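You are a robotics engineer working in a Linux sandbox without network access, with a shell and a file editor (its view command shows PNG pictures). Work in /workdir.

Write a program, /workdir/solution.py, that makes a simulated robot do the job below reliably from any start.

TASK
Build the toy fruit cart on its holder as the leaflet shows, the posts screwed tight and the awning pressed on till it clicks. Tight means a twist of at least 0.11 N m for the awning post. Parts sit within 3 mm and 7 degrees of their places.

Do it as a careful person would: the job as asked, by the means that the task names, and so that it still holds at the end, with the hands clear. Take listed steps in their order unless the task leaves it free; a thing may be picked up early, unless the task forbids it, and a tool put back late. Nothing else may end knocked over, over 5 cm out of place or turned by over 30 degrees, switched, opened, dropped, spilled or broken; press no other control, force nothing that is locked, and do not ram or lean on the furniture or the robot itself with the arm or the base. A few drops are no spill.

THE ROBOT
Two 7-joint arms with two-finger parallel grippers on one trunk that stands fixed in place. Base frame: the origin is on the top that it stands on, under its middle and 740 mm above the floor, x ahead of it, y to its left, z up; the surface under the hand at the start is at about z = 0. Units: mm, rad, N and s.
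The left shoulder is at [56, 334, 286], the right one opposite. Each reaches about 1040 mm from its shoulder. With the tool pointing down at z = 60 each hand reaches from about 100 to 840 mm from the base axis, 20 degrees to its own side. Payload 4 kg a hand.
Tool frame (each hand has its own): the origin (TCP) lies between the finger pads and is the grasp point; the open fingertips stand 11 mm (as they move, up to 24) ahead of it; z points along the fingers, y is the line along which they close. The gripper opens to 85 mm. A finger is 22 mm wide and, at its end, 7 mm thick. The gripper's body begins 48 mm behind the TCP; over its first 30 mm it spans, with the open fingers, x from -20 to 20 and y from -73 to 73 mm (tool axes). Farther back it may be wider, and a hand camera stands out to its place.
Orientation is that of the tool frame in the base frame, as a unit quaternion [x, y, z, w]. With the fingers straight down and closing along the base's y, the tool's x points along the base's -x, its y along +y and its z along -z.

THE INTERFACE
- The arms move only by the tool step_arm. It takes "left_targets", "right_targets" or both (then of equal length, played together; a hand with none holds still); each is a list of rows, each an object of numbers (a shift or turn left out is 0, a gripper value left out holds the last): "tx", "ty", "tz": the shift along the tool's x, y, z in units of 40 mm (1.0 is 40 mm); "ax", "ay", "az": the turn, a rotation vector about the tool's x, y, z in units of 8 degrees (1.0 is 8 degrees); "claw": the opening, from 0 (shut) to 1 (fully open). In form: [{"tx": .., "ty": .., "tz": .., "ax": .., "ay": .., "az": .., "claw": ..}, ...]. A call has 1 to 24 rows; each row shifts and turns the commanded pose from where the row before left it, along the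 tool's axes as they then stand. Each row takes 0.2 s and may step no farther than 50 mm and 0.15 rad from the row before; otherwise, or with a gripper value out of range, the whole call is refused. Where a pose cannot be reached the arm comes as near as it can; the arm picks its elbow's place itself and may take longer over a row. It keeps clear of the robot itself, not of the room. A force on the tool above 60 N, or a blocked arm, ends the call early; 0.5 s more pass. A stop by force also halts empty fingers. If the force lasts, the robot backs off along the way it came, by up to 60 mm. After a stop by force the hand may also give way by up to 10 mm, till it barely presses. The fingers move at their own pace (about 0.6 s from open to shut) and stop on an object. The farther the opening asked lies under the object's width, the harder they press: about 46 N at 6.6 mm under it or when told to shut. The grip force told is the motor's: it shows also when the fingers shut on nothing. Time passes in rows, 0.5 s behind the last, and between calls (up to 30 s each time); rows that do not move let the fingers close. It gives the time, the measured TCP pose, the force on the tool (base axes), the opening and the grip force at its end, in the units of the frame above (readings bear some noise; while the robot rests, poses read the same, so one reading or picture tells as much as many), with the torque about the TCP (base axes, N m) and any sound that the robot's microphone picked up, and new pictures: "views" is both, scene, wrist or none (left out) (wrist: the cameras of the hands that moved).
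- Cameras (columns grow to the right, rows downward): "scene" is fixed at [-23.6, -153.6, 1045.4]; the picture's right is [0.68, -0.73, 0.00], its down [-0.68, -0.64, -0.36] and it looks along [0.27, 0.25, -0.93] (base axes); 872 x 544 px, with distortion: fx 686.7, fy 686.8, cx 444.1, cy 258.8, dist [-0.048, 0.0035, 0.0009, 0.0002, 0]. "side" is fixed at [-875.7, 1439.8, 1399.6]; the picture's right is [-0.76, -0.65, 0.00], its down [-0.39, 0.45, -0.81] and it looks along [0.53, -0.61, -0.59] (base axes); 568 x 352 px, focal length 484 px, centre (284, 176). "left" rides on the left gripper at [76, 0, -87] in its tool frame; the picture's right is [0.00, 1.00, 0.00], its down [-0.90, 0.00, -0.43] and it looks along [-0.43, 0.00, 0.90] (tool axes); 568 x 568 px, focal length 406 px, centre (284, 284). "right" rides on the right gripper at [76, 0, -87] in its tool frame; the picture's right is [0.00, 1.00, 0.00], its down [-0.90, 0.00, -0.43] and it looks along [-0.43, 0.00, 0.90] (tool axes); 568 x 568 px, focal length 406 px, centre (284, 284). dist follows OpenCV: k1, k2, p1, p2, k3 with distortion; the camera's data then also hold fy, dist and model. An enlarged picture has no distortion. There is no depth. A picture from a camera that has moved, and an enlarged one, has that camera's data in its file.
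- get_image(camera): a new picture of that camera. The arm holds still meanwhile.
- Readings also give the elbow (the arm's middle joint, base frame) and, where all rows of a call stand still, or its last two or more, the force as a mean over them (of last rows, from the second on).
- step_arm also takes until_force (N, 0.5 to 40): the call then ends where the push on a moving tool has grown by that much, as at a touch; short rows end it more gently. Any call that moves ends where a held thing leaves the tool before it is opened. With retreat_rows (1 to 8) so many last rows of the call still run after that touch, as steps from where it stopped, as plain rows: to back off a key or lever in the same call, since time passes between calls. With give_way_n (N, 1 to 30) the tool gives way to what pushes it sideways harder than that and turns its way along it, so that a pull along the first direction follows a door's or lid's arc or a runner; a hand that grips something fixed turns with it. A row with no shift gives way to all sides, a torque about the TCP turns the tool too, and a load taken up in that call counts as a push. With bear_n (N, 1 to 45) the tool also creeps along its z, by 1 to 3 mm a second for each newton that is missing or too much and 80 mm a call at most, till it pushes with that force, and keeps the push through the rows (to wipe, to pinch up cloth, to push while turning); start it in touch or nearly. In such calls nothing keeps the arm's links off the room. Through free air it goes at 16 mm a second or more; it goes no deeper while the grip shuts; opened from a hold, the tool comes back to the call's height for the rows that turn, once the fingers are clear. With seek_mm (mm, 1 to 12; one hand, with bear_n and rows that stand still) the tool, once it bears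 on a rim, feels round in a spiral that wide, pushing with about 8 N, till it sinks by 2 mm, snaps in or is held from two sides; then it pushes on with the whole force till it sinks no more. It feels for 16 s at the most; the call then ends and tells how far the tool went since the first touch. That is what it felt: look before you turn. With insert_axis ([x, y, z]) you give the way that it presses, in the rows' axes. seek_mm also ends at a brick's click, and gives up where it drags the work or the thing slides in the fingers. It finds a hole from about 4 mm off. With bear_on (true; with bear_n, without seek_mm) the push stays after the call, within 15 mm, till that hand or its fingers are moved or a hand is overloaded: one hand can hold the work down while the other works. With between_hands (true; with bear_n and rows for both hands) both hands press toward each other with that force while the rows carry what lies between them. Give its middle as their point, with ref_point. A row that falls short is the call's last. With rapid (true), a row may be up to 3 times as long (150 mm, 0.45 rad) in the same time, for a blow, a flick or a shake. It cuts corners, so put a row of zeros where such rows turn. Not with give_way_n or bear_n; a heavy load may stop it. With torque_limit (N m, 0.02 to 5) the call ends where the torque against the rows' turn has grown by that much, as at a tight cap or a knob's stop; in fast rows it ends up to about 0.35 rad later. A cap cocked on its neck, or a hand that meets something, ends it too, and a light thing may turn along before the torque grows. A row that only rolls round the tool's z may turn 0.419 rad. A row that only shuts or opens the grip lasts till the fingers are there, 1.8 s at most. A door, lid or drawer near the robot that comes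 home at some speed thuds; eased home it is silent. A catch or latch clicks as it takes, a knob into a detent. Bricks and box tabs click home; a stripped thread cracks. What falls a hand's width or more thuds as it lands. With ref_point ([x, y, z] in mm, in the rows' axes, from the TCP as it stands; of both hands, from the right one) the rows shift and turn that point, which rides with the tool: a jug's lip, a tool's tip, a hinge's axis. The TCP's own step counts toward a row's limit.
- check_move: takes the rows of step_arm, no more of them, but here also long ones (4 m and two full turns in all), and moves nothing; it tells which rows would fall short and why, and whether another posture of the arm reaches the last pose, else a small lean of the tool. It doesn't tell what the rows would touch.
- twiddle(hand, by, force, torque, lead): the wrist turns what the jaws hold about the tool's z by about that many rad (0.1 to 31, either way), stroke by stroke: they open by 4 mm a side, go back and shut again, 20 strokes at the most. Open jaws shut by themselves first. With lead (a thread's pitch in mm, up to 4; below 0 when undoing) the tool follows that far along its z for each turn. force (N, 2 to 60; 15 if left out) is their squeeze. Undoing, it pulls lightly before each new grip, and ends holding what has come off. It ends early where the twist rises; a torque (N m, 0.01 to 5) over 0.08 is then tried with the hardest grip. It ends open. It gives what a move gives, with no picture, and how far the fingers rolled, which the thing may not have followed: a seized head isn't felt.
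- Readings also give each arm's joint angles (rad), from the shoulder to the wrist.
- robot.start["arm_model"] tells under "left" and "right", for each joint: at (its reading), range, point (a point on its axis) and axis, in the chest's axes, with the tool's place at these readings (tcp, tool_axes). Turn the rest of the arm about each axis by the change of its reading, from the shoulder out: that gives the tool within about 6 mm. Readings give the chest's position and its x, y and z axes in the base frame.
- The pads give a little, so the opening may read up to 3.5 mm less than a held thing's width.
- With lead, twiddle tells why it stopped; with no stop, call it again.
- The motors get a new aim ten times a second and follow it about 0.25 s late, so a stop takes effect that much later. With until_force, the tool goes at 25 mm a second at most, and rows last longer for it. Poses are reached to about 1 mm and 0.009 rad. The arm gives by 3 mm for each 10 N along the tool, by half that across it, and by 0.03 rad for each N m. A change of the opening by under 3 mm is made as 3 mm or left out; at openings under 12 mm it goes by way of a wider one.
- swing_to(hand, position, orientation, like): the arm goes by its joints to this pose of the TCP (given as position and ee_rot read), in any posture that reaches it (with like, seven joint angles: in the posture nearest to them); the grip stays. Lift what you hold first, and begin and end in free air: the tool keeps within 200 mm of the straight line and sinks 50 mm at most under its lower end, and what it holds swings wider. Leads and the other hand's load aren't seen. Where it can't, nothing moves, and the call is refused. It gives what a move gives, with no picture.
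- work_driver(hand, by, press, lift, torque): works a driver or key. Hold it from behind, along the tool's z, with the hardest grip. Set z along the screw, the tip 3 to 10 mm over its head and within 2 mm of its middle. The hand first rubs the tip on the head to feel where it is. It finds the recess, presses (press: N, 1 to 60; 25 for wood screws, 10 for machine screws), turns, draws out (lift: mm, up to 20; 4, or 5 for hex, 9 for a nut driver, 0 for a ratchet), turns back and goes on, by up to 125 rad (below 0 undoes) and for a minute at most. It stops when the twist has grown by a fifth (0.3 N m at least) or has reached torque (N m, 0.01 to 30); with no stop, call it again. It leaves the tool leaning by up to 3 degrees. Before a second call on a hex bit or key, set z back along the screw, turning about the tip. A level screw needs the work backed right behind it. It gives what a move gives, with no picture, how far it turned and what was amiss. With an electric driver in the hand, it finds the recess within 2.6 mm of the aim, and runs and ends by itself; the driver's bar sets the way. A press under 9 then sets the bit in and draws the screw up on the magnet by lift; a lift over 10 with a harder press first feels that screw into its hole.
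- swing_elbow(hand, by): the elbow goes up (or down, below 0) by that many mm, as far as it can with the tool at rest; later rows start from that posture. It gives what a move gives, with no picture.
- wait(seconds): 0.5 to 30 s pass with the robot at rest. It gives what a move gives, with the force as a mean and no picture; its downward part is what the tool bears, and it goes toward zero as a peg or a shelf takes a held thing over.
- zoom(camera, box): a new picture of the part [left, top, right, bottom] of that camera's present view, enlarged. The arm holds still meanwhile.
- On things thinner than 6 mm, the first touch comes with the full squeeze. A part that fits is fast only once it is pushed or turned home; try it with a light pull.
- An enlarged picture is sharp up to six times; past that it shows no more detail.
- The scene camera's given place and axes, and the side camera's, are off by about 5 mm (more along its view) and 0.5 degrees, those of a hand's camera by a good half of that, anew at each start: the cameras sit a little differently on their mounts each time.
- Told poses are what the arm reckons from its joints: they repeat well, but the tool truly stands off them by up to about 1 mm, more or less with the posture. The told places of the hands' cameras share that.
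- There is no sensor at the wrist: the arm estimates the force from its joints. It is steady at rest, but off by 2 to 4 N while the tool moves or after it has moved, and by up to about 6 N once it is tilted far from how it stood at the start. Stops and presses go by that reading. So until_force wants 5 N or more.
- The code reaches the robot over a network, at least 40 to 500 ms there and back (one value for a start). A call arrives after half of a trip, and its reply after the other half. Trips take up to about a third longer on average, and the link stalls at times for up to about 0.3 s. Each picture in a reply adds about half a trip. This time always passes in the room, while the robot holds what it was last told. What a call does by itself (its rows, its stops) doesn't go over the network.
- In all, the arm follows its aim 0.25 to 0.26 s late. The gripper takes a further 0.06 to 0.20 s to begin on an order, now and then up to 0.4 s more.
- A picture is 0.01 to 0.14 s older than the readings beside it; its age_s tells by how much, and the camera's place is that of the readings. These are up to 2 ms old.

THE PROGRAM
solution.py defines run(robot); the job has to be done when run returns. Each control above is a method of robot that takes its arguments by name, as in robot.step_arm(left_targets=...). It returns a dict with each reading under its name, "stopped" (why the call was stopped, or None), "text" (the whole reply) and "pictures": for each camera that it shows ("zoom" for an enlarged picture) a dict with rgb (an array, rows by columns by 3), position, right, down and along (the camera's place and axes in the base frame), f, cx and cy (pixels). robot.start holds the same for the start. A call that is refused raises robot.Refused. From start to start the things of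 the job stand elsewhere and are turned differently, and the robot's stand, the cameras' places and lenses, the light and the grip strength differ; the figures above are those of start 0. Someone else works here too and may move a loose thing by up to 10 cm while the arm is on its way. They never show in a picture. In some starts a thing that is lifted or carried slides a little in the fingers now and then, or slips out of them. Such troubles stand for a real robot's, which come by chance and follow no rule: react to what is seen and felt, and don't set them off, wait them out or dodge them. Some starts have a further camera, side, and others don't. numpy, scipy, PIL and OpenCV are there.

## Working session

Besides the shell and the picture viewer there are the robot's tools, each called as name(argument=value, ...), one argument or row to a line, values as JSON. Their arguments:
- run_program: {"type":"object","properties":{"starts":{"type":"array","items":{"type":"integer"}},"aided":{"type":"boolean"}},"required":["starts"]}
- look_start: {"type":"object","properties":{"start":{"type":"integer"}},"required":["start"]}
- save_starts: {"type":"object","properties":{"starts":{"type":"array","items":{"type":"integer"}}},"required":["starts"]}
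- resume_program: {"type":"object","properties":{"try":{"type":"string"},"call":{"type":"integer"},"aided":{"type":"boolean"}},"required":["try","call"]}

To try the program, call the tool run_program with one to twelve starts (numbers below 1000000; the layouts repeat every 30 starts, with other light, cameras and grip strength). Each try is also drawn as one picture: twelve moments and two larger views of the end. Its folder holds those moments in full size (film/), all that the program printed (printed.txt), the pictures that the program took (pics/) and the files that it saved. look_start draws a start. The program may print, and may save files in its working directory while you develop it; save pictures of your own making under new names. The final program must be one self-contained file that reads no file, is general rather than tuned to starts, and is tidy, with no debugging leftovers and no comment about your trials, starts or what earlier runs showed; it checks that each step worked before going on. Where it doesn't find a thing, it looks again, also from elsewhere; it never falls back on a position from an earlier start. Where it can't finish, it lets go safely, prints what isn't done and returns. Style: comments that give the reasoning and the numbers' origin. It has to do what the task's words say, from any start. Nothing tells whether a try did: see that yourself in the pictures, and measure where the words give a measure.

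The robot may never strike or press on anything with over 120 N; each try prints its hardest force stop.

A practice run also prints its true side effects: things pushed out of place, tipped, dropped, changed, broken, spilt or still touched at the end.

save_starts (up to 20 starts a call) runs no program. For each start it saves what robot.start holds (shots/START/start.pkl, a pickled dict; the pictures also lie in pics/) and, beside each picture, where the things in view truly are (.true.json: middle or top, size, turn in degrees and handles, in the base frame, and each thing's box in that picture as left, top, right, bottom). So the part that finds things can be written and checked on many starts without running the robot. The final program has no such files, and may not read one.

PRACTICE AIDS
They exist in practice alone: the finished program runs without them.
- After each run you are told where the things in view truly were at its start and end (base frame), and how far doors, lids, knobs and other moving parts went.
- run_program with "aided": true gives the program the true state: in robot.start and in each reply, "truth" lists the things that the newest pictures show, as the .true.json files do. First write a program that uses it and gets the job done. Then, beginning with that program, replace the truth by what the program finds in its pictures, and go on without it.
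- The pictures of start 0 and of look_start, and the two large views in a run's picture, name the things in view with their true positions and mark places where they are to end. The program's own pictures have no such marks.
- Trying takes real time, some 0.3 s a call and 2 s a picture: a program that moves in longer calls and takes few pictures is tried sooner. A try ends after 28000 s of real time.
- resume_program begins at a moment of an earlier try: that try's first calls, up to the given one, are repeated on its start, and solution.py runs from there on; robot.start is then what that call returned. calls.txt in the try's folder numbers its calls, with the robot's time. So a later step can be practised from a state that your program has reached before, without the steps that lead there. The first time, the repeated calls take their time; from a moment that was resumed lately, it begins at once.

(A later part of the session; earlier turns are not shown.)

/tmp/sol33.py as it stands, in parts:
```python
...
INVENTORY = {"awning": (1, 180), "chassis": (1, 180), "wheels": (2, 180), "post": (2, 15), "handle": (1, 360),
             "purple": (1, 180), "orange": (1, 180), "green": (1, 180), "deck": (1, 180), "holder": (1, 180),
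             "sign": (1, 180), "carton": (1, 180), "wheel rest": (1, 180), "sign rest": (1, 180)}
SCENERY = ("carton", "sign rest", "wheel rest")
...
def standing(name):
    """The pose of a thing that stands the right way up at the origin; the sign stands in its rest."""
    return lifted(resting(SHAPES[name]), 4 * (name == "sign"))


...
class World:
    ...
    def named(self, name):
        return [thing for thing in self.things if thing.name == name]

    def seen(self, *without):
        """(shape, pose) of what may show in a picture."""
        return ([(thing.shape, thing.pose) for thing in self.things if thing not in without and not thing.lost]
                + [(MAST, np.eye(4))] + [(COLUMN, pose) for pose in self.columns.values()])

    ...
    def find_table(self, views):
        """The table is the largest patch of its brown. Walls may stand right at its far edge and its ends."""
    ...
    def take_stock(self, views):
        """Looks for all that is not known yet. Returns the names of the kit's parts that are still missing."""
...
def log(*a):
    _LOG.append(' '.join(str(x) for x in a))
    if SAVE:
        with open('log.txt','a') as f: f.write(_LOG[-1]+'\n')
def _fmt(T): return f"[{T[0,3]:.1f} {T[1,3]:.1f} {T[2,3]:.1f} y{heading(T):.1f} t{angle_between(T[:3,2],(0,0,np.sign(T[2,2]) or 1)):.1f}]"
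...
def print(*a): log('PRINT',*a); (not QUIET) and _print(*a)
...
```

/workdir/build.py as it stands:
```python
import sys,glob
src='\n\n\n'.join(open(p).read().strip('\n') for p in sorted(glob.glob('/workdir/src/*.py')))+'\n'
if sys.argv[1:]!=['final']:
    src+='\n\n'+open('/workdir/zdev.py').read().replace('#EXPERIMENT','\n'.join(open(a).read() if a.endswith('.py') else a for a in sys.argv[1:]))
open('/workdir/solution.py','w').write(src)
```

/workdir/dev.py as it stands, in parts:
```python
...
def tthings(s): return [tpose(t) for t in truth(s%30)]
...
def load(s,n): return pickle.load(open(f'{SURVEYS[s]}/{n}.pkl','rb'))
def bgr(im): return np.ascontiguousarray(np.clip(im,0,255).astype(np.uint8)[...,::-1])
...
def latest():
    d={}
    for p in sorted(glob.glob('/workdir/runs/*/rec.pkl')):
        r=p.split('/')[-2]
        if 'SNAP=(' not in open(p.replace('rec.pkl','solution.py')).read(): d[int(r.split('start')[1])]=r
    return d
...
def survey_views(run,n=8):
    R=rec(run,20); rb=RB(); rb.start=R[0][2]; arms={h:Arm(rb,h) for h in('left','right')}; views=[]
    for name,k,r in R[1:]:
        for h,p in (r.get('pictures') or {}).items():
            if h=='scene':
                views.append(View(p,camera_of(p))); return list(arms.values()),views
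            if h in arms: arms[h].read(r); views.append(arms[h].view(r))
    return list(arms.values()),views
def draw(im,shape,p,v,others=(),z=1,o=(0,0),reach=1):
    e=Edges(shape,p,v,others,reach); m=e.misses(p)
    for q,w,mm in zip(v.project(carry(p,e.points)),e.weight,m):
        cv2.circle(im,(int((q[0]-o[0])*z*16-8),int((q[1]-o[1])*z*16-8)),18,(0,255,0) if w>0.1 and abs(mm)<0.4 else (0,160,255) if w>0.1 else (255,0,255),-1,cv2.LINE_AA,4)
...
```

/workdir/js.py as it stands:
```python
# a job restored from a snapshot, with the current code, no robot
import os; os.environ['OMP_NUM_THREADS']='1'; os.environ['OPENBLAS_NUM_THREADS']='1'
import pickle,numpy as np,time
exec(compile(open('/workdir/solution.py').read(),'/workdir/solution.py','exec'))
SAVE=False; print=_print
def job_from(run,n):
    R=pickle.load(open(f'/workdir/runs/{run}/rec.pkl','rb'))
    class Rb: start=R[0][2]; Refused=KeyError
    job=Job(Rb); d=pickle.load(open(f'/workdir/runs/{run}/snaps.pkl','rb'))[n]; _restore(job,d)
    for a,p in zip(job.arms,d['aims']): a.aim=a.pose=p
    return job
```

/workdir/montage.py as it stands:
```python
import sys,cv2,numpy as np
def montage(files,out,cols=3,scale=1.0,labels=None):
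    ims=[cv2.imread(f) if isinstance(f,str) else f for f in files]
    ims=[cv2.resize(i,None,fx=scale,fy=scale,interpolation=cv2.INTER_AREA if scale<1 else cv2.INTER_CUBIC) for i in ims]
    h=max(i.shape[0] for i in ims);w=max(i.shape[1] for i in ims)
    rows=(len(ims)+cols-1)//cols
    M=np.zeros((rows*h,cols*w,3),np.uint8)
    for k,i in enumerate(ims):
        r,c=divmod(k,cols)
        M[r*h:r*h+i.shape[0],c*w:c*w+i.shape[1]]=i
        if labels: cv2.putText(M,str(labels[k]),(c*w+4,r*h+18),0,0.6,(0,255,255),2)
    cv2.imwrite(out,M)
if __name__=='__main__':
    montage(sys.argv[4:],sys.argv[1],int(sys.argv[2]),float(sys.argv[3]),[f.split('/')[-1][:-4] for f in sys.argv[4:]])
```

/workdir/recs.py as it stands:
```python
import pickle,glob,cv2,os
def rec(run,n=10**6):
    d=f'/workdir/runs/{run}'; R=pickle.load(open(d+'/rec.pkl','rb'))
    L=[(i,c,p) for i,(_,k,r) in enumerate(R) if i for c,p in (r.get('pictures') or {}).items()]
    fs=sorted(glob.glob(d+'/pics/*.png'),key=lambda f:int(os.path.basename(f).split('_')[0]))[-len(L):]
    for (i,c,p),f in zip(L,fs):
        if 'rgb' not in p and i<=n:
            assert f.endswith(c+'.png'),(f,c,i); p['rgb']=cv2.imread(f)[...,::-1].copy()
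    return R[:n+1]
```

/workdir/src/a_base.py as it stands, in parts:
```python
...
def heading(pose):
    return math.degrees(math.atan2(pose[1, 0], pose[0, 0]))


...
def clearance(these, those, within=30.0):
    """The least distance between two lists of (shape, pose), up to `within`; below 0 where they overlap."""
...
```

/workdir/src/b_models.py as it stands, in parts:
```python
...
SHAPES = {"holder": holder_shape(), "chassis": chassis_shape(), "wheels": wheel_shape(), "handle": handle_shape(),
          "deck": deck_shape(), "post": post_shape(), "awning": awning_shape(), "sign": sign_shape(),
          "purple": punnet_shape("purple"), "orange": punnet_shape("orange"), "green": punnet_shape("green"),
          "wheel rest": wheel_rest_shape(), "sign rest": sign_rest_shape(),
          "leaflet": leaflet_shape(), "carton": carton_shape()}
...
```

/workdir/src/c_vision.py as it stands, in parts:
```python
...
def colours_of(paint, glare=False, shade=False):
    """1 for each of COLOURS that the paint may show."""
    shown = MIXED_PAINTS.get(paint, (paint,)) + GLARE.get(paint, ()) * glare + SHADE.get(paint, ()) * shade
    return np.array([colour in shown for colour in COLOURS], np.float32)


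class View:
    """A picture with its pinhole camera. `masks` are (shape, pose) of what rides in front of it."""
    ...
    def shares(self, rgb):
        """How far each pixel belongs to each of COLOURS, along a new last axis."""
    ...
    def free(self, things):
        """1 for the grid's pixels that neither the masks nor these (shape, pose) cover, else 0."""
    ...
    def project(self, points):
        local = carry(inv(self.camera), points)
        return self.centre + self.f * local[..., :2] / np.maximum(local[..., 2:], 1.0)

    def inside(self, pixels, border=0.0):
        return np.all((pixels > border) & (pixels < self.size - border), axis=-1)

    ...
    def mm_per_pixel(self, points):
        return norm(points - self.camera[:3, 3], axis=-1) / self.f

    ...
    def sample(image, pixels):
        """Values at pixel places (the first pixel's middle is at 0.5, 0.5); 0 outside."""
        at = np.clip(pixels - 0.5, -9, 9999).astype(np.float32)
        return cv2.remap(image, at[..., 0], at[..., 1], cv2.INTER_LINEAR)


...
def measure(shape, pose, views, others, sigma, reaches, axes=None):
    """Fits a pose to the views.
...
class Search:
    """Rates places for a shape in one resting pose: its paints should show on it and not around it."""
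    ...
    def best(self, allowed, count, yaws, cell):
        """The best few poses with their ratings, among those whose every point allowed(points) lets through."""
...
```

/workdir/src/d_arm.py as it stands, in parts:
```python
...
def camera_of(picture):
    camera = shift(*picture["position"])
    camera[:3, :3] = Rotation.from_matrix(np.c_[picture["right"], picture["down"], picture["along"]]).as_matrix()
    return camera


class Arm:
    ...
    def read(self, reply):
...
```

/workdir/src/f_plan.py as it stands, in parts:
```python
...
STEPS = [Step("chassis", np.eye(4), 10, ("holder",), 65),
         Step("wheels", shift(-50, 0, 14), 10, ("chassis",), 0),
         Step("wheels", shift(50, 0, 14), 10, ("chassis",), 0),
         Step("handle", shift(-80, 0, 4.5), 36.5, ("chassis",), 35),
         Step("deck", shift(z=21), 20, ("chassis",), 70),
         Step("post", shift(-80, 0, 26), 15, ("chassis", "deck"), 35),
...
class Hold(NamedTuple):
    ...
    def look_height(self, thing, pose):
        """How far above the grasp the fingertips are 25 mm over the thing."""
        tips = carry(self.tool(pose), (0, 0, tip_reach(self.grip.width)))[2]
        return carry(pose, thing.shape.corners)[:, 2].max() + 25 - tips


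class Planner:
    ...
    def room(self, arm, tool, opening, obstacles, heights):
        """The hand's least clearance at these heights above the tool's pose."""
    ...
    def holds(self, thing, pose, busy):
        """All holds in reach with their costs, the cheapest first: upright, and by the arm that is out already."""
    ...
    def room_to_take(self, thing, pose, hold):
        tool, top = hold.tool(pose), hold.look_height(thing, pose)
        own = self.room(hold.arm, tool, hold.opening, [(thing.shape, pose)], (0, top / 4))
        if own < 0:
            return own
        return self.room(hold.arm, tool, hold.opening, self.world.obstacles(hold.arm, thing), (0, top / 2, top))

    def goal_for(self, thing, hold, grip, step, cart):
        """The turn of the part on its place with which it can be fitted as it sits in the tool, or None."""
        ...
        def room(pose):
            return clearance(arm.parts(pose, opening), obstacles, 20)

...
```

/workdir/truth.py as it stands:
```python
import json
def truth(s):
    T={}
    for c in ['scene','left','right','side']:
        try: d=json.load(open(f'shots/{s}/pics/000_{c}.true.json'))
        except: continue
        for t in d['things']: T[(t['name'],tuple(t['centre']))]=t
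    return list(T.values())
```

```bash
cd /workdir && python3 build.py && cat st.sh lg.sh && grep -n "^==\|stock\|!!" runs/034_start53/log.txt | tail -22 | cut -c1-900 && cat > q1.py <<'E'
exec(open('js.py').read())
import pickle
print(list(pickle.load(open('runs/034_start53/snaps.pkl','rb'))))
job=job_from('034_start53',max(pickle.load(open('runs/034_start53/snaps.pkl','rb'))))
for t in job.world.things: print(t.name,_fmt(t.pose),t.step)
print(job.world.low,job.world.high)
th=job.world.named('awning')[0]; P=job.planner
n=0
for cost,h in P.holds(th,th.pose,job.arm):
    tool,top=h.tool(th.pose),h.look_height(th,th.pose)
    own=P.room(h.arm,tool,h.opening,[(th.shape,th.pose)],(0,top/4))
    r=P.room_to_take(th,th.pose,h)
    g=P.goal_for(th,h,inv(tool)@th.pose,STEPS[10],job.cart)
    print(round(cost),h.arm.name,h.grip[:3],h.flip,h.lean,h.opening,round(own,1),round(r,1),g is not None)
    n+=1
    if n>30: break
E
python3 q1.py | head -70
```

```text
#!/bin/bash
# short status of runs: st.sh 026
for d in runs/$1_*; do echo "--- $d calls $(grep -c '^#' $d/log.txt) $(grep -o '== move_aside [a-z]*' $d/log.txt | cut -c15- | tr '\n' ' ')"
awk '/^#/{n=$1} /^== insert/{k=$3;c=0;f=1;next} /^#/&&f&&/until_force/{c++} /^==|sits_right/{if(f&&c>2)print "   pecks",k,c;f=0} /TROUBLE|PRINT (Sto|The)|Traceback|Error|^== find_again|heard/{if(/heard/){h=$0;sub(/.*heard/,"heard",h);b=$0;sub(/.*bear_n.: /,"",b);print "  ",n,h,(/bear_n/?b+0:"")}else print "  ",n,substr($0,1,110)}' $d/log.txt | head -${2:-14}; done
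#!/bin/bash
# lg.sh run from-call [to-call]
awk -v a="$2" -v b="${3:-99999}" '/^#/{n=substr($1,2)+0} n>=a && n<=b' runs/$1/log.txt | sed 's/step_arm //; s/{.views.: .wrist.}/V/; s/stopped in row/row/; s/until_force/uf/; s/ (left hand)//; s/ (right hand)//' | if [ -z "$M" ]; then sed 's/ M\[[^]]*\]//'; else cat; fi | cut -c1-${W:-170}
377:== aim orange right lean0 pitch0 flip0 ((0, 0, 12.5), 0, 0, 44) o58
388:== insert orange  
397:== fit 9
398:== take green[138.5 -221.9 -0.0 y121.5 t0.0] left lean0 pitch0 flip180 ((0, 0, 12.5), 0, 0, 44) o58
410:== aim green left lean0 pitch0 flip180 ((0, 0, 12.5), 0, 0, 44) o58
421:== insert green  
430:== inspect
438:== fit 10
439:== move_aside awning[508.5 -205.0 0.0 y85.1 t0.0] awning
440:!! TROUBLE there is no way to take the awning
442:== find_again awning[508.5 -205.0 0.0 y85.1 t0.0]
443:== find_near awning[508.5 -205.0 0.0 y85.1 t0.0] 
453:== inspect
461:== fit 10
462:== move_aside awning[509.7 -207.8 0.3 y84.7 t0.6] awning
463:!! TROUBLE there is no way to take the awning
465:== find_again awning[509.7 -207.8 0.3 y84.7 t0.6]
466:== find_near awning[509.7 -207.8 0.3 y84.7 t0.6] 
476:== inspect
484:== fit 10
485:== move_aside awning[509.6 -207.7 0.4 y84.7 t0.5] awning
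486:!! TROUBLE there is no way to take the awning
[31, 51, 66, 83, 106, 120, 146, 175, 188, 205, 221, 243, 249, 255]
leaflet [611.8 135.0 -0.0 y-89.6 t0.0] None
awning [509.6 -207.7 0.4 y84.7 t0.5] None
chassis [344.8 30.2 16.4 y-89.7 t0.1] 0
wheels [344.6 80.1 30.4 y-89.8 t0.1] 1
wheels [346.0 -20.1 30.3 y90.4 t0.1] 2
post [344.7 -49.5 42.1 y-89.8 t0.2] 6
post [345.1 110.1 41.6 y-89.9 t0.4] 5
handle [344.5 110.0 21.9 y-89.8 t2.9] 3
purple [343.9 73.3 43.1 y-90.0 t1.0] 7
orange [344.4 30.6 42.7 y-89.7 t0.2] 8
green [345.9 -14.3 42.9 y-89.8 t0.3] 9
deck [345.6 29.9 38.3 y90.3 t0.5] 4
holder [344.5 30.2 -0.0 y-89.8 t0.0] None
sign [452.8 168.9 4.0 y102.2 t0.0] None
carton [591.9 -202.5 0.0 y90.4 t0.0] None
wheel rest [349.2 335.1 0.0 y87.0 t0.0] None
sign rest [452.9 169.1 -0.0 y102.4 t0.0] None
[ -70. -690.] [730. 650.]
8 right ((0, 0, 27.6), 4.6, 0) 0 0 33.8 4.6 -39.0 True
8 right ((0, 0, 27.6), 4.6, 0) 180 0 33.8 4.6 -39.0 True
16 right ((0, 0, 27.6), 4.6, 0) 0 0 27.8 2.6 -36.6 True
16 right ((0, 0, 27.6), 4.6, 0) 180 0 27.8 2.6 -36.6 True
17 left ((0, 0, 27.6), 4.6, 0) 0 8 33.8 4.6 -39.7 True
17 left ((0, 0, 27.6), 4.6, 0) 180 -8 33.8 4.6 -39.7 True
18 right ((0, 0, 27.6), 4.6, 0) 0 -8 33.8 4.6 -37.2 True
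18 right ((0, 0, 27.6), 4.6, 0) 180 8 33.8 4.6 -37.2 True
18 right ((0, 0, 27.6), 4.6, 0) 0 8 33.8 4.6 -39.7 True
18 right ((0, 0, 27.6), 4.6, 0) 180 -8 33.8 4.6 -39.7 True
18 left ((0, 0, 27.6), 4.6, 0) 0 0 33.8 4.6 -39.0 True
18 left ((0, 0, 27.6), 4.6, 0) 180 0 33.8 4.6 -39.0 True
19 left ((0, 0, 27.6), 4.6, 0) 0 16 33.8 4.5 -40.8 False
19 left ((0, 0, 27.6), 4.6, 0) 180 -16 33.8 4.5 -40.8 False
25 left ((0, 0, 27.6), 4.6, 0) 0 8 27.8 2.5 -37.2 True
25 left ((0, 0, 27.6), 4.6, 0) 180 -8 27.8 2.5 -37.2 True
26 right ((0, 0, 27.6), 4.6, 0) 0 -8 27.8 2.5 -36.0 True
26 right ((0, 0, 27.6), 4.6, 0) 180 8 27.8 2.5 -36.0 True
26 right ((0, 0, 27.6), 4.6, 0) 0 8 27.8 2.5 -37.2 True
26 right ((0, 0, 27.6), 4.6, 0) 180 -8 27.8 2.5 -37.2 True
26 left ((0, 0, 27.6), 4.6, 0) 0 0 27.8 2.6 -36.6 True
26 left ((0, 0, 27.6), 4.6, 0) 180 0 27.8 2.6 -36.6 True
26 right ((-18, 0, 27.6), 4.6, 0) 0 0 33.8 4.6 -37.2 True
26 right ((-18, 0, 27.6), 4.6, 0) 180 0 33.8 4.6 -37.2 True
26 right ((18, 0, 27.6), 4.6, 0) 0 0 33.8 4.6 -39.9 True
26 right ((18, 0, 27.6), 4.6, 0) 180 0 33.8 4.6 -39.9 True
27 right ((0, 0, 27.6), 4.6, 0) 180 16 33.8 4.5 -36.5 False
27 right ((0, 0, 27.6), 4.6, 0) 0 -16 33.8 4.5 -36.5 False
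27 left ((0, 0, 27.6), 4.6, 0) 0 16 27.8 2.3 -38.6 False
27 right ((0, 0, 27.6), 4.6, 0) 0 16 33.8 4.5 -40.8 False
27 left ((0, 0, 27.6), 4.6, 0) 180 -16 27.8 2.3 -38.6 False
```

```bash
cd /workdir && ls runs/034_start53 runs/034_start53/film | head -40
```

```text
runs/034_start53:
calls.txt
film
film.png
log.txt
pics
printed.txt
rec.pkl
snaps.pkl
solution.py

runs/034_start53/film:
00_0s.png
01_29s.png
02_58s.png
03_113s.png
04_152s.png
05_193s.png
06_244s.png
07_313s.png
08_412s.png
09_599s.png
10_767s.png
11_931s.png
```

```bash
cd /workdir && ls runs/034_start53/pics | head -20; ls shots | tr '\n' ' '; cat o1.py s2.py dev.py; grep -n stock runs/034_start53/log.txt | cut -c1-1200
```

```text
000_left.json
000_left.png
000_right.json
000_right.png
000_scene.json
000_scene.png
000_side.json
000_side.png
004_left.json
004_left.png
005_left.json
005_left.png
007_left.json
007_left.png
008_left.json
008_left.png
016_right.json
016_right.png
017_right.json
017_right.png
0 1 10 100 101 102 103 104 105 106 107 108 109 11 110 111 112 113 114 115 116 117 118 12 120 121 122 123 124 125 126 127 128 129 13 130 131 132 133 134 135 136 137 138 139 14 140 141 142 143 144 145 146 147 148 149 15 150 151 152 153 154 155 156 157 158 159 16 17 18 19 2 20 21 22 23 24 25 26 27 28 29 3 4 5 54 6 7 8 9 from dev import *
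run=sys.argv[1]; P=np.array(eval(sys.argv[2]),float); col=sys.argv[3]
arms,views=survey_views(run); ims=[]
for v in views:
    q=v.project(P)
    if v.inside(q,8):
        a=(q-30).clip(0).astype(int); im=bgr(v.rgb)[a[1]:a[1]+60,a[0]:a[0]+60]; ims.append(cv2.resize(im,(300,300),interpolation=cv2.INTER_NEAREST))
        px=v.project(P+np.array([(a,b,0) for a in range(-14,15,2) for b in range(-14,15,2)]))
        rgb=View.sample(v.rgb,px[None].astype(np.float32))[0]; rel=rgb/v.table; r,g,b=np.log(rel+0.05).T; l=np.log(rel.mean(1)+0.01); sh=v.shares(rgb).mean(0)
        print(v.table,f"{v.mm_per_pixel(P):.2f}",np.percentile(r-g,[25,50,75]),np.percentile(b-g,[25,50,75]),np.percentile(l,[25,50,75]),' '.join(f"{c}:{x:.2f}" for c,x in zip(COLOURS,sh) if x>0.05))
cv2.imwrite('v/a.png',np.hstack(ims))
from dev import *
import dev; dev.DEBUG=bool(os.environ.get("D"))
L=latest()
for s in (map(int,sys.argv[1:]) if sys.argv[1:] else sorted(L)):
    t0=time.time(); arms,views=survey_views(L[s])
    W=World(arms); W.find_table(views); miss=W.take_stock(views); T=tthings(s)
    txt=''
    for t in W.things:
        tt=[P for n,P in T if n==t.name]
        if tt:
            e=min([(norm(P[:2,3]-t.pose[:2,3]),(heading(t.pose)-heading(P)+45)%90-45 if t.name!='post' else 0) for P in tt])
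            if e[0]>8 or abs(e[1])>3 or t.name=="leaflet": txt+=f' {t.name} e{e[0]:.0f}/{e[1]:.0f}'
        elif t.name!='holder': txt+=f' {t.name}@{t.pose[:2,3].round()}{heading(t.pose):.0f}'
    print(s,W.low,W.high,'absent',[n for n in INVENTORY if not W.named(n)],'missing',miss,txt,f'{time.time()-t0:.0f}s')
import os
os.environ['OMP_NUM_THREADS']='1'; os.environ['OPENBLAS_NUM_THREADS']='1'
import glob,pickle,time,sys,re,json
for _p in sorted(glob.glob('/workdir/src/*.py')): exec(compile(open(_p).read(),_p,'exec'))
from truth import truth
from montage import montage
np.set_printoptions(precision=2,suppress=True,linewidth=180)
NAMES={'cart chassis':'chassis','wheel set':'wheels','pull handle':'handle','cart deck':'deck','purple fruit punnet':'purple','orange fruit punnet':'orange','green fruit punnet':'green','fruit sign':'sign','awning post':'post','striped awning':'awning','sign rest':'sign rest','wheel rest':'wheel rest','leaflet':'leaflet','taped carton':'carton'}
def tpose(t):
    n=NAMES[t['name']]; x,y,z=t['centre']; P=shift(x,y,0)@turn(z=t.get('yaw') or 0)
    if n=='handle': P=P@shift(33)
    if n=='wheels': P=P@shift(z=z-0.5)
    if n=='sign': P=P@shift(z=4)
    return n,P
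def tthings(s): return [tpose(t) for t in truth(s%30)]
def told(p):
    T=np.eye(4); T[:3,:3]=Rotation.from_matrix(np.c_[p['right'],p['down'],p['along']]).as_matrix(); T[:3,3]=p['position']; return T
def toolpose(r,h):
    T=np.eye(4); T[:3,:3]=Rotation.from_quat(r[h+'_ee_rot']).as_matrix(); T[:3,3]=r[h+'_position']; return T
SURVEYS={int(d.split('start')[1]):d for d in sorted(glob.glob('/workdir/runs/009_*')+glob.glob('/workdir/runs/010_*'))}
def load(s,n): return pickle.load(open(f'{SURVEYS[s]}/{n}.pkl','rb'))
def bgr(im): return np.ascontiguousarray(np.clip(im,0,255).astype(np.uint8)[...,::-1])
from recs import rec
def latest():
    d={}
    for p in sorted(glob.glob('/workdir/runs/*/rec.pkl')):
        r=p.split('/')[-2]
        if 'SNAP=(' not in open(p.replace('rec.pkl','solution.py')).read(): d[int(r.split('start')[1])]=r
    return d
class RB: pass
def survey_views(run,n=8):
    R=rec(run,20); rb=RB(); rb.start=R[0][2]; arms={h:Arm(rb,h) for h in('left','right')}; views=[]
    for name,k,r in R[1:]:
        for h,p in (r.get('pictures') or {}).items():
            if h=='scene':
                views.append(View(p,camera_of(p))); return list(arms.values()),views
            if h in arms: arms[h].read(r); views.append(arms[h].view(r))
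    return list(arms.values()),views
def draw(im,shape,p,v,others=(),z=1,o=(0,0),reach=1):
    e=Edges(shape,p,v,others,reach); m=e.misses(p)
    for q,w,mm in zip(v.project(carry(p,e.points)),e.weight,m):
        cv2.circle(im,(int((q[0]-o[0])*z*16-8),int((q[1]-o[1])*z*16-8)),18,(0,255,0) if w>0.1 and abs(mm)<0.4 else (0,160,255) if w>0.1 else (255,0,255),-1,cv2.LINE_AA,4)
def crop(shape,p,v,others=(),size=500):
    q=v.project(carry(p,shape.corners)); a=np.clip(q.min(0)-12,0,v.size-2).astype(int); b=np.clip(q.max(0)+12,a+2,v.size).astype(int); z=size/(b-a).max()
    im=cv2.resize(bgr(v.rgb)[a[1]:b[1],a[0]:b[0]],None,fx=z,fy=z,interpolation=cv2.INTER_CUBIC); draw(im,shape,p,v,others,z,a); return im
19:stock [ -70. -690.] [730. 650.] leaflet[611.8 135.0 -0.0 y-89.6 t0.0] awning[508.5 -205.0 0.0 y85.1 t0.0] chassis[166.8 222.4 -0.0 y83.5 t0.0] wheels[296.3 229.3 24.9 y129.4 t0.0] wheels[476.2 288.1 24.9 y170.7 t0.0] post[388.5 -387.3 -0.0 y-16.8 t0.0] post[321.6 -216.2 -0.0 y-8.3 t0.0] handle[205.6 43.6 -0.0 y-19.5 t0.0] purple[525.1 -370.6 0.0 y-171.3 t0.0] orange[378.5 -127.6 0.0 y169.7 t0.0] green[138.5 -221.9 -0.0 y121.5 t0.0] deck[463.9 12.9 -0.0 y88.0 t0.0] holder[343.3 33.2 -0.0 y90.1 t0.0] sign[452.8 168.9 4.0 y102.2 t0.0] carton[591.9 -202.5 0.0 y90.4 t0.0] wheel rest[349.2 335.1 0.0 y87.0 t0.0] sign rest[452.9 169.1 -0.0 y102.4 t0.0] missing []
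```

```bash
cd /workdir && cat > q2.py <<'E'
from dev import *
print([ (n,P[:2,3].round(),round(heading(P))) for n,P in tthings(53) if n in('carton','awning')])
arms,views=survey_views('034_start53')
W=World(arms); W.find_table(views); W.take_stock(views)
c=W.named('carton')[0]
ims=[]
for v in views:
    if v.inside(v.project(c.middle),5):
        im=bgr(v.rgb); draw(im,c.shape,c.pose,v,W.seen(c),reach=2); ims.append(cv2.resize(im,(500,500)))
print(len(ims))
cv2.imwrite('v/a.png',np.hstack(ims[-3:]))
E
python3 q2.py
```

```text
[('awning', array([ 510., -208.]), -95)]
5
```

View /workdir/v/a.png

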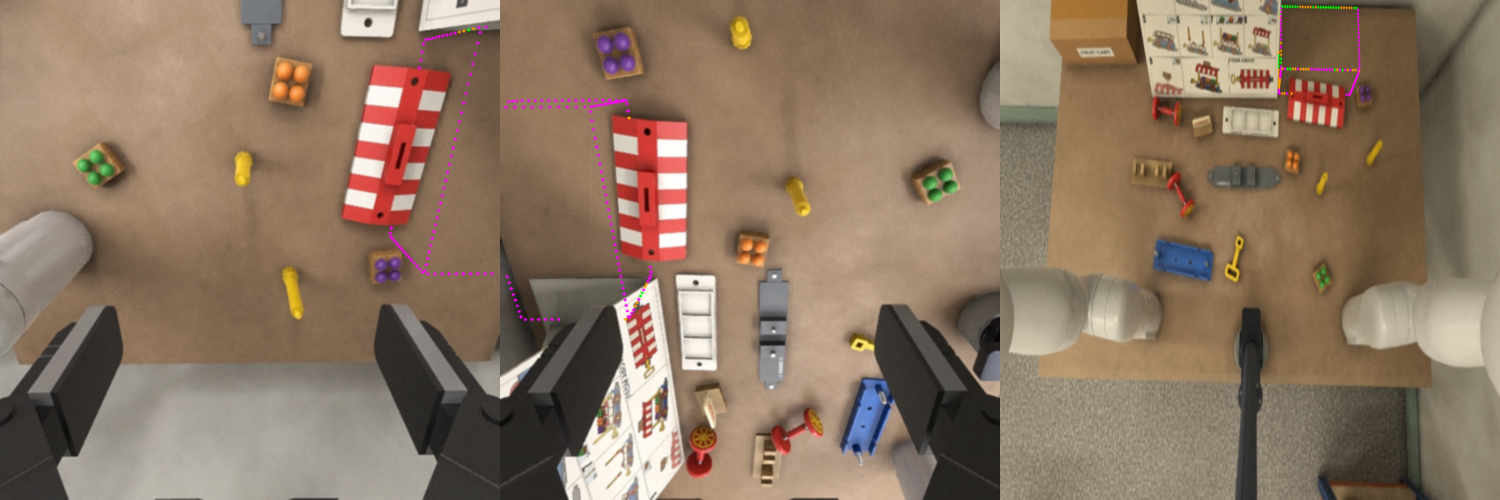

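```bash
cd /workdir && cat > q3.py <<'E'
from dev import *
L=latest(); print(L)
ss=sorted(L); ss=ss[int(sys.argv[1])::2]
for s in ss:
    arms,views=survey_views(L[s])
    W=World(arms); W.find_table(views)
    sc={k:INVENTORY.pop(k) for k in SCENERY}; W.take_stock(views); INVENTORY.update(sc)
    pickle.dump((W.low,W.high,[(t.name,t.pose) for t in W.things]),open(f'/tmp/stock{s}.pkl','wb'))
    name='carton'; shape,others=SHAPES[name],W.seen(); slack=max(10,shape.radius/6)
    search=Search(shape,standing(name),views,[v.free(others) for v in views])
    print(s,[(P[:2,3].round().tolist(),round(heading(P))) for n,P in tthings(s) if n=='carton'])
    for pose,ratings in search.best(W.on_table,4,np.arange(0,180,15),max(5,shape.radius/9)):
        view=views[np.argmax(ratings/[v.mm_per_pixel(pose[:3,3]) for v in views])]
        fit=measure(shape,pose,[view],others,(slack,slack,0.1,0.02,0.02,8),(1.8*slack,4,2))
        print('   ',fit.pose[:2,3].round(),round(heading(fit.pose)),f'rate {np.sort(ratings)[-2:].mean():.2f} share {fit.share:.2f} n {fit.count}',np.sort(ratings)[::-1][:3],np.sort(ratings)[:3],f'gap {clearance([(shape,fit.pose)],others):.0f}',flush=True)
E
(python3 q3.py 0 > /tmp/q3a.txt 2>&1 &) ; timeout 570 python3 q3.py 1 > /tmp/q3b.txt 2>&1; sleep 5; cut -c1-130 /tmp/q3a.txt /tmp/q3b.txt | head -170
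```

```text
{0: '027_start0', 2: '032_start2', 27: '011_start27', 4: '026_start4', 6: '026_start6', 9: '020_start9', 7: '032_start7', 11: '023
0 []
2 []
    [653. 516.] 92 rate 0.34 share 0.78 n 93 [0.62 0.07 0.01] [-0.03 -0.    0.  ] gap 30
    [654. 482.] 92 rate 0.30 share 0.33 n 30 [0.51 0.09 0.  ] [-0.02 -0.02 -0.  ] gap 25
    [612. 493.] 134 rate 0.26 share 0.14 n 15 [0.49 0.04 0.  ] [-0.04 -0.01 -0.  ] gap 20
    [619. 421.] 104 rate 0.23 share 0.00 n 0 [0.32 0.13 0.  ] [-0.09 -0.03 -0.01] gap -37
4 []
    [608. 525.] 95 rate 0.23 share 0.13 n 8 [0.41 0.05 0.  ] [-0.03 -0.    0.  ] gap 18
    [626. 508.] 136 rate 0.22 share 0.17 n 11 [0.43 0.02 0.  ] [-0.04 -0.01 -0.  ] gap -0
    [609. 473.] 92 rate 0.21 share 0.06 n 3 [0.35 0.06 0.03] [-0.02 -0.01  0.  ] gap -26
    [612. 445.] 94 rate 0.18 share 0.04 n 2 [0.29 0.07 0.02] [-0.08 -0.    0.  ] gap -47
6 []
    [645. 423.] 92 rate 0.39 share 0.92 n 82 [0.52 0.26 0.14] [-0.01  0.    0.  ] gap 18
    [645. 423.] 92 rate 0.35 share 0.93 n 83 [0.45 0.25 0.11] [-0.  0.  0.] gap 18
    [652. 334.] 77 rate 0.30 share 0.37 n 7 [0.33 0.26 0.14] [-0.03  0.    0.  ] gap -48
    [598. 399.] 130 rate 0.31 share 0.14 n 13 [0.4  0.21 0.15] [-0.01 -0.    0.  ] gap -16
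8 [([600.0, 470.0], -88)]
11 []
    [638. 516.] 90 rate 0.30 share 0.72 n 66 [0.56 0.04 0.03] [-0.01 -0.    0.  ] gap 29
    [638. 468.] 92 rate 0.29 share 0.32 n 25 [0.48 0.09 0.01] [-0.02 -0.01  0.  ] gap -19
    [624. 529.] 100 rate 0.28 share 0.18 n 19 [0.51 0.05 0.  ] [-0.03 -0.    0.  ] gap 29
    [629. 417.] 85 rate 0.25 share 0.27 n 18 [0.44 0.07 0.  ] [-0.02 -0.02 -0.02] gap -51
14 []
    [659. 520.] 92 rate 0.31 share 0.94 n 83 [0.58 0.04 0.01] [-0.  0.  0.] gap 18
    [660. 478.] 92 rate 0.26 share 0.56 n 44 [0.46 0.06 0.02] [-0.  0.  0.] gap -23
    [645. 534.] 102 rate 0.29 share 0.13 n 13 [0.55 0.02 0.01] [-0. -0.  0.] gap 21
    [661. 433.] 92 rate 0.21 share 0.55 n 36 [0.34 0.07 0.01] [-0.01 -0.    0.  ] gap -47
16 [([650.0, 420.0], -88)]
    [613. 375.] 132 rate 0.24 share 0.11 n 4 [0.28 0.21 0.2 ] [-0.02 -0.    0.  ] gap -38
    [664. 329.] 128 rate 0.22 share 0.12 n 3 [0.26 0.18 0.15] [-0.01  0.    0.  ] gap -51
    [654. 420.] 92 rate 0.23 share 0.97 n 34 [0.29 0.18 0.15] [-0.01  0.    0.  ] gap 16
    [674. 277.] 132 rate 0.20 share 0.06 n 2 [0.23 0.17 0.14] [-0.01  0.    0.  ] gap -49
19 [([650.0, 420.0], -88)]
    [648. 439.] 96 rate 0.37 share 0.17 n 13 [0.46 0.28 0.18] [-0.01  0.    0.  ] gap 30
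    [625. 341.] 97 rate 0.27 share 0.02 n 1 [0.31 0.22 0.19] [-0.03 -0.    0.  ] gap -37
    [651. 362.] 116 rate 0.27 share 0.08 n 4 [0.33 0.22 0.21] [-0.02  0.    0.  ] gap -30
    [609. 424.] 96 rate 0.28 share 0.05 n 4 [0.36 0.2  0.19] [-0.02  0.    0.  ] gap 30
22 [([600.0, 470.0], -88)]
    [590. 430.] 91 rate 0.33 share 0.44 n 27 [0.48 0.17 0.11] [-0.01 -0.    0.  ] gap 1
    [590. 459.] 91 rate 0.29 share 0.72 n 44 [0.48 0.09 0.09] [-0.01  0.    0.  ] gap 29
    [576. 468.] 100 rate 0.31 share 0.17 n 11 [0.48 0.14 0.05] [-0.01 -0.    0.  ] gap 26
    [591. 386.] 92 rate 0.29 share 0.39 n 24 [0.4  0.17 0.11] [-0.03 -0.    0.  ] gap -41
45 []
    [664. 526.] 93 rate 0.32 share 0.98 n 86 [0.59 0.04 0.01] [-0.01 -0.    0.  ] gap 23
    [665. 492.] 93 rate 0.26 share 0.61 n 49 [0.47 0.05 0.03] [-0.  0.  0.] gap -10
    [600. 517.] 100 rate 0.24 share 0.09 n 8 [0.43 0.06 0.01] [-0.02 -0.    0.  ] gap 8
    [654. 536.] 101 rate 0.30 share 0.19 n 20 [0.57 0.03 0.  ] [-0.02 -0.01 -0.  ] gap 24
53 []
    [ 592. -202.] 90 rate 0.27 share 0.53 n 45 [0.55 0.   0.  ] [-0.64 -0.44 -0.3 ] gap -15
    [ 594. -200.] 87 rate 0.25 share 0.32 n 20 [0.5 0.  0. ] [-0.55 -0.35 -0.25] gap -13
    [ 195. -349.] 115 rate 0.20 share 0.00 n 0 [0.4 0.  0. ] [-0.57 -0.5  -0.5 ] gap -4
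    [ 592. -158.] 90 rate 0.23 share 0.44 n 25 [ 0.46  0.   -0.  ] [-0.44 -0.33 -0.23] gap -36
55 [([600.0, 470.0], -88)]
    [ 546. -212.] 90 rate 0.27 share 0.34 n 20 [ 0.55  0.   -0.  ] [-0.63 -0.5  -0.45] gap -21
    [550. 397.] 144 rate 0.20 share 0.12 n 9 [0.27 0.12 0.12] [-0.02 -0.01  0.  ] gap -41
    [ 304. -377.] 37 rate 0.23 share 0.05 n 4 [0.46 0.   0.  ] [-0.64 -0.55 -0.5 ] gap -8
    [ 240. -344.] 137 rate 0.23 share 0.21 n 15 [0.46 0.   0.  ] [-0.64 -0.56 -0.51] gap -9
58 [([650.0, 420.0], -88)]
    [655. 426.] 92 rate 0.43 share 0.86 n 89 [0.58 0.28 0.14] [-0.01  0.    0.  ] gap 21
    [659. 369.] 69 rate 0.32 share 0.17 n 4 [0.36 0.29 0.21] [-0.03  0.    0.  ] gap -36
    [612. 405.] 134 rate 0.34 share 0.16 n 16 [0.43 0.25 0.15] [-0.02 -0.    0.  ] gap -7
    [655. 426.] 92 rate 0.38 share 0.87 n 90 [0.49 0.26 0.13] [-0.  0.  0.] gap 21
{0: '027_start0', 2: '032_start2', 27: '011_start27', 4: '026_start4', 6: '026_start6', 9: '020_start9', 7: '032_start7', 11: '023
1 [([600.0, 470.0], -88)]
    [602. 471.] 92 rate 0.32 share 0.95 n 83 [0.53 0.11 0.09] [-0.  0.  0.] gap 19
    [603. 413.] 92 rate 0.27 share 0.53 n 38 [0.41 0.14 0.13] [-0. -0.  0.] gap -37
    [572. 464.] 117 rate 0.27 share 0.11 n 10 [0.39 0.15 0.08] [-0. -0.  0.] gap -1
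    [588. 371.] 81 rate 0.22 share 0.14 n 9 [0.31 0.12 0.11] [-0.03 -0.    0.  ] gap -51
3 [([650.0, 420.0], -88)]
5 [([600.0, 470.0], -88)]
    [605. 486.] 92 rate 0.33 share 0.85 n 91 [0.57 0.1  0.07] [-0.01  0.    0.  ] gap 30
    [608. 410.] 92 rate 0.25 share 0.54 n 40 [0.35 0.15 0.14] [-0. -0.  0.] gap -41
    [554. 464.] 129 rate 0.24 share 0.20 n 19 [0.38 0.11 0.1 ] [-0.04 -0.   -0.  ] gap -5
    [610. 343.] 92 rate 0.17 share 0.42 n 24 [0.21 0.13 0.1 ] [-0.01  0.    0.  ] gap -48
7 [([650.0, 520.0], -88)]
    [634. 349.] 116 rate 0.13 share 0.00 n 0 [0.15 0.12 0.  ] [-0.02 -0.01 -0.  ] gap -65
    [595. 369.] 94 rate 0.10 share 0.00 n 0 [0.14 0.06 0.  ] [-0.03 -0.02 -0.01] gap -50
    [647. 423.] 4 rate 0.08 share 0.00 n 0 [0.16 0.   0.  ] [-0.14 -0.04 -0.01] gap -11
    [656. 463.] 68 rate 0.06 share 0.00 n 0 [0.13 0.   0.  ] [-0.24 -0.04 -0.  ] gap -29
9 [([650.0, 520.0], -88)]
    [645. 470.] 91 rate 0.17 share 0.62 n 21 [0.23 0.11 0.01] [-0.  0.  0.] gap -31
    [598. 543.] 90 rate 0.15 share 0.02 n 1 [0.26 0.05 0.  ] [-0.03 -0.   -0.  ] gap 30
    [623. 360.] 113 rate 0.14 share 0.00 n 0 [0.16 0.13 0.03] [-0.01 -0.    0.  ] gap -50
    [644. 516.] 92 rate 0.13 share 0.92 n 34 [0.23 0.03 0.02] [-0.01 -0.    0.  ] gap 13
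12 []
    [602. 386.] 103 rate 0.08 share 0.00 n 0 [0.13 0.04 0.02] [-0.01 -0.01  0.  ] gap -50
    [639. 489.] 28 rate 0.09 share 0.00 n 0 [0.12 0.07 0.  ] [-0.13 -0.03 -0.01] gap -32
    [607. 444.] 116 rate 0.06 share 0.00 n 0 [0.08 0.05 0.02] [-0.04 -0.    0.  ] gap -51
    [656. 490.] 74 rate 0.07 share 0.00 n 0 [0.1  0.04 0.  ] [-0.16 -0.05 -0.  ] gap -23
15 []
    [642. 484.] 24 rate 0.08 share 0.00 n 0 [0.09 0.08 0.  ] [-0.02 -0.01 -0.01] gap -2
    [607. 386.] 99 rate 0.07 share 0.00 n 0 [0.11 0.03 0.  ] [-0.02 -0.01 -0.01] gap -47
17 []
    [639. 489.] 93 rate 0.22 share 0.53 n 24 [0.36 0.07 0.02] [-0.05 -0.    0.  ] gap -4
    [639. 505.] 91 rate 0.19 share 0.96 n 46 [0.35 0.04 0.03] [-0. -0.  0.] gap 12
    [583. 501.] 94 rate 0.22 share 0.07 n 5 [0.4  0.03 0.02] [-0.02 -0.    0.  ] gap 7
    [643. 436.] 2 rate 0.18 share 0.02 n 1 [0.23 0.13 0.  ] [-0.02 -0.01  0.  ] gap -4
21 []
    [637. 502.] 90 rate 0.28 share 0.70 n 58 [0.53 0.03 0.01] [-0. -0.  0.] gap 6
    [638. 502.] 91 rate 0.26 share 0.77 n 64 [0.46 0.07 0.01] [-0.01 -0.01  0.  ] gap 5
    [627. 526.] 103 rate 0.24 share 0.07 n 6 [0.47 0.02 0.01] [-0.02 -0.    0.  ] gap 16
    [633. 506.] 98 rate 0.23 share 0.20 n 17 [0.46 0.01 0.01] [-0.01 -0.01  0.  ] gap 3
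27 []
    [558. 578.] 91 rate 0.22 share 0.41 n 17 [0.34 0.09 0.03] [-0.  0.  0.] gap -26
    [556. 649.] 93 rate 0.22 share 0.73 n 32 [0.32 0.13 0.  ] [0. 0. 0.] gap 30
    [529. 684.] 114 rate 0.21 share 0.08 n 5 [0.42 0.01 0.  ] [-0.09  0.    0.  ] gap 30
    [558. 574.] 91 rate 0.19 share 0.45 n 18 [0.27 0.12 0.03] [-0.  0.  0.] gap -30
49 [([650.0, 420.0], -88)]
    [644. 418.] 93 rate 0.44 share 0.97 n 116 [0.58 0.29 0.14] [-0.01  0.    0.  ] gap 30
    [644. 418.] 93 rate 0.36 share 0.93 n 112 [0.45 0.27 0.21] [-0.02  0.    0.  ] gap 30
    [651. 345.] 153 rate 0.30 share 0.06 n 2 [0.3  0.3  0.17] [-0.02  0.    0.  ] gap -12
    [638. 411.] 103 rate 0.40 share 0.16 n 15 [0.56 0.23 0.18] [-0.02  0.    0.  ] gap 20
54 []
    [647. 533.] 92 rate 0.27 share 0.95 n 52 [0.49 0.04 0.01] [-0.01 -0.    0.  ] gap 26
    [649. 445.] 92 rate 0.23 share 0.40 n 17 [0.39 0.07 0.02] [-0.01 -0.01  0.  ] gap -51
    [612. 547.] 99 rate 0.22 share 0.08 n 6 [0.41 0.03 0.01] [-0.02 -0.    0.  ] gap 30
    [661. 469.] 99 rate 0.20 share 0.18 n 8 [0.35 0.04 0.  ] [-0.01 -0.   -0.  ] gap -43
56 []
    [647. 413.] 91 rate 0.43 share 0.88 n 106 [0.58 0.27 0.15] [-0.01  0.    0.  ] gap 30
    [597. 393.] 127 rate 0.32 share 0.12 n 12 [0.4  0.24 0.18] [-0.02 -0.    0.  ] gap 5
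    [649. 339.] 91 rate 0.32 share 0.57 n 44 [0.4  0.24 0.17] [-0.03  0.    0.  ] gap -35
    [645. 323.] 82 rate 0.29 share 0.17 n 5 [0.34 0.25 0.17] [-0.02  0.    0.  ] gap -48
59 []
    [649. 493.] 34 rate 0.19 share 0.07 n 3 [0.28 0.09 0.06] [-0.03 -0.01  0.  ] gap -7
    [661. 528.] 91 rate 0.18 share 0.87 n 26 [0.3  0.05 0.01] [-0.  0.  0.] gap 27
    [662. 464.] 91 rate 0.17 share 0.64 n 25 [0.26 0.07 0.02] [-0.03 -0.    0.  ] gap -35
    [662. 400.] 90 rate 0.11 share 0.42 n 17 [0.2  0.02 0.02] [-0.04 -0.    0.  ] gap -50
```

```bash
cd /workdir && cat > q4.py <<'E'
from dev import *
L=latest(); ims=[]
for s in (0,3,4,7,12,15,19,53,55,49):
    arms,views=survey_views(L[s]); v=views[-1]
    q=v.project(np.array([630,470,60.])); a=(q-(130,100)).clip(0).astype(int)
    im=bgr(v.rgb)[a[1]:a[1]+200,a[0]:a[0]+260].copy()
    sh=(v.shares(v.rgb)@colours_of('card'))[a[1]:a[1]+200,a[0]:a[0]+260]
    cv2.putText(im,str(s),(5,20),0,0.7,(0,0,255),2)
    ims.append(np.vstack([cv2.resize(im,(300,230)),cv2.resize(np.dstack([np.uint8(sh*255)]*3),(300,230))]))
cv2.imwrite('v/a.png',np.vstack([np.hstack(ims[:5]),np.hstack(ims[5:])]))
E
python3 q4.py
```

```text
(no output)
```

View /workdir/v/a.png

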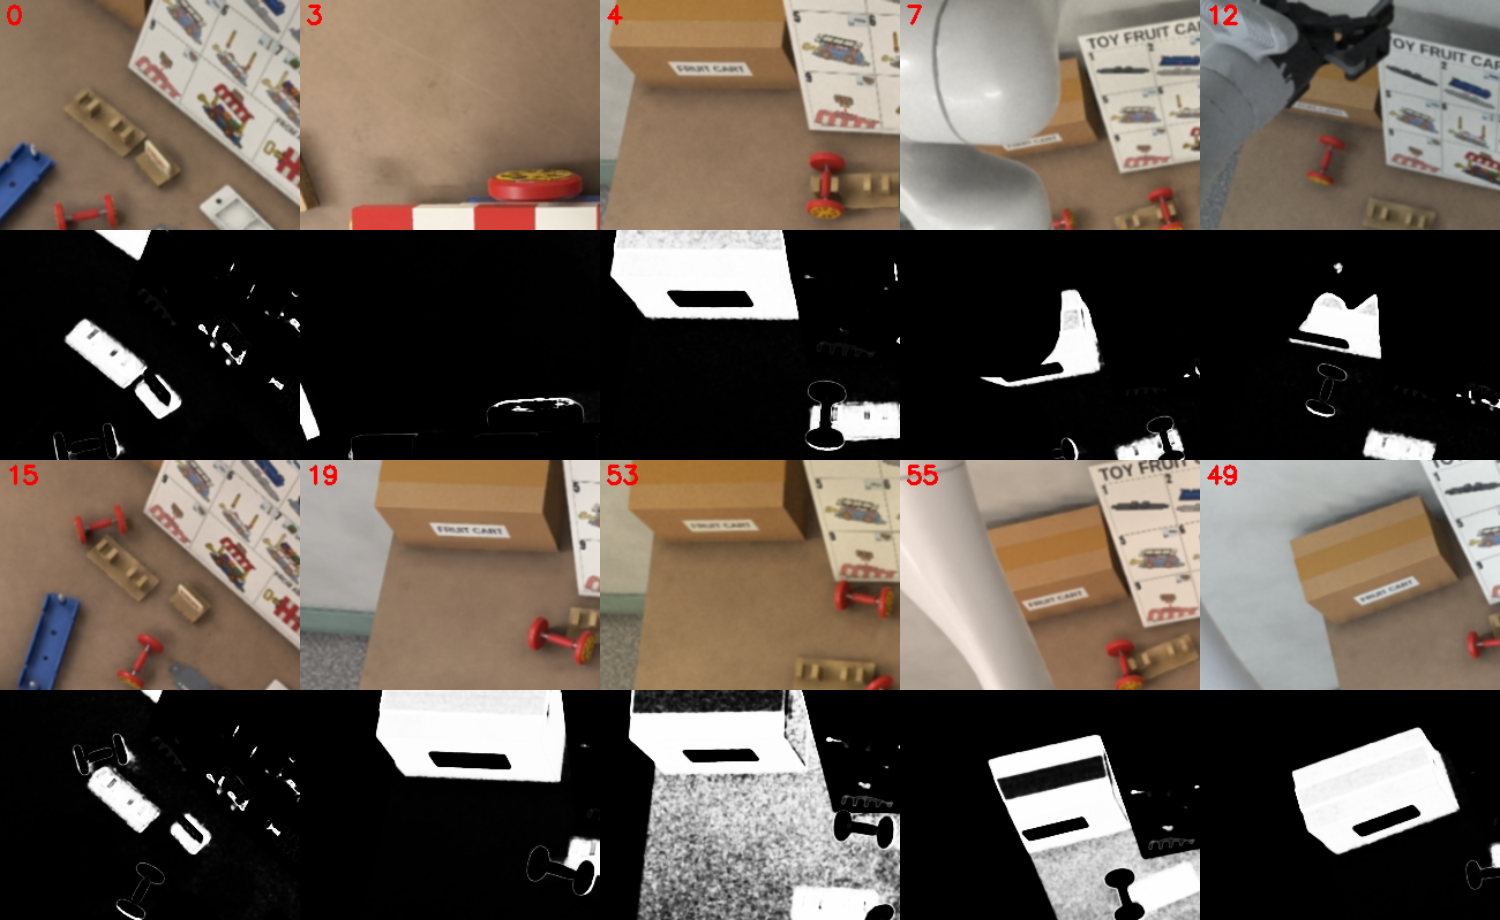

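```bash
cd /workdir && cat > q5.py <<'E'
from dev import *
rows=[]
def starts():
    for d in sorted(glob.glob('shots/*/start.pkl'),key=lambda p:int(p.split('/')[1])): yield int(d.split('/')[1]),pickle.load(open(d,'rb'))
    for s in (45,49,53,55,56,58,59): yield s,rec(latest()[s],1)[0][2]
pts=np.array(list(product(range(100,520,10),range(-420,421,10),[0])),float)
for s,st in starts():
    for c,p in st['pictures'].items():
        if c=='side': continue
        v=View(p,camera_of(p)); q=v.project(pts); q=q[v.inside(q,3)]
        if c!='scene': q=q[q[:,1]<330]
        rgb=v.sample(v.rgb,q[None])[0]+1
        ratio=np.log(rgb[:,[0,2]]/rgb[:,[1]])
        t=cKDTree(ratio); m=ratio[t.query_ball_point(ratio,0.04,return_length=True).argmax()]
        near=norm(ratio-m,axis=1)<0.06
        g=np.median(rgb[near],0)
        rows.append((s,c,*g,*np.log(g[[0,2]]/g[1]),near.mean(),*(np.log(v.table[[0,2]]/v.table[1])-np.log(g[[0,2]]/g[1])),np.log(v.table[1]/g[1])))
A=np.array([r[2:] for r in rows])
print(len(A)); print('R G B lnR/G lnB/G near dR dB dL'); print(np.percentile(A,[0,1,5,50,95,99,100],axis=0))
for r in rows:
    if max(abs(r[8]),abs(r[9]))>0.025 or r[7]<0.35: print(r[:2],np.array(r[2:]))
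E
python3 q5.py | head -60
```

```text
270
R G B lnR/G lnB/G near dR dB dL
[[ 84.62  71.65  58.16  -0.01  -0.32   0.43  -0.06  -0.18  -0.89]
 [ 96.66  80.2   62.54   0.05  -0.28   0.49  -0.02  -0.15  -0.68]
 [101.35  83.19  65.36   0.15  -0.26   0.55  -0.01  -0.01  -0.13]
 [124.   103.05  83.97   0.19  -0.22   0.71  -0.    -0.    -0.01]
 [156.74 128.77 104.11   0.23  -0.17   0.83   0.01   0.01   0.05]
 [188.79 180.92 168.57   0.26  -0.07   0.89   0.16   0.03   0.09]
 [228.11 189.39 173.64   0.27  -0.02   1.     0.16   0.04   0.14]]
(3, 'scene') [145.99 111.98  87.18   0.27  -0.25   0.75  -0.06   0.03   0.07]
(13, 'left') [195.06 185.35 172.4    0.05  -0.07   0.51   0.16  -0.18  -0.89]
(22, 'left') [107.89  83.2   63.92   0.26  -0.26   0.65  -0.02   0.03   0.09]
(25, 'right') [134.48 103.2   79.19   0.26  -0.26   0.56  -0.03   0.03   0.01]
(27, 'left') [170.33 172.4  169.26  -0.01  -0.02   0.48   0.16  -0.14  -0.66]
(103, 'left') [189.47 181.67 173.64   0.04  -0.05   0.55   0.16  -0.17  -0.77]
(114, 'left') [112.65  86.79  66.48   0.26  -0.27   0.68  -0.01   0.04   0.05]
(133, 'left') [188.48 180.59 168.25   0.04  -0.07   0.5    0.16  -0.16  -0.73]
```

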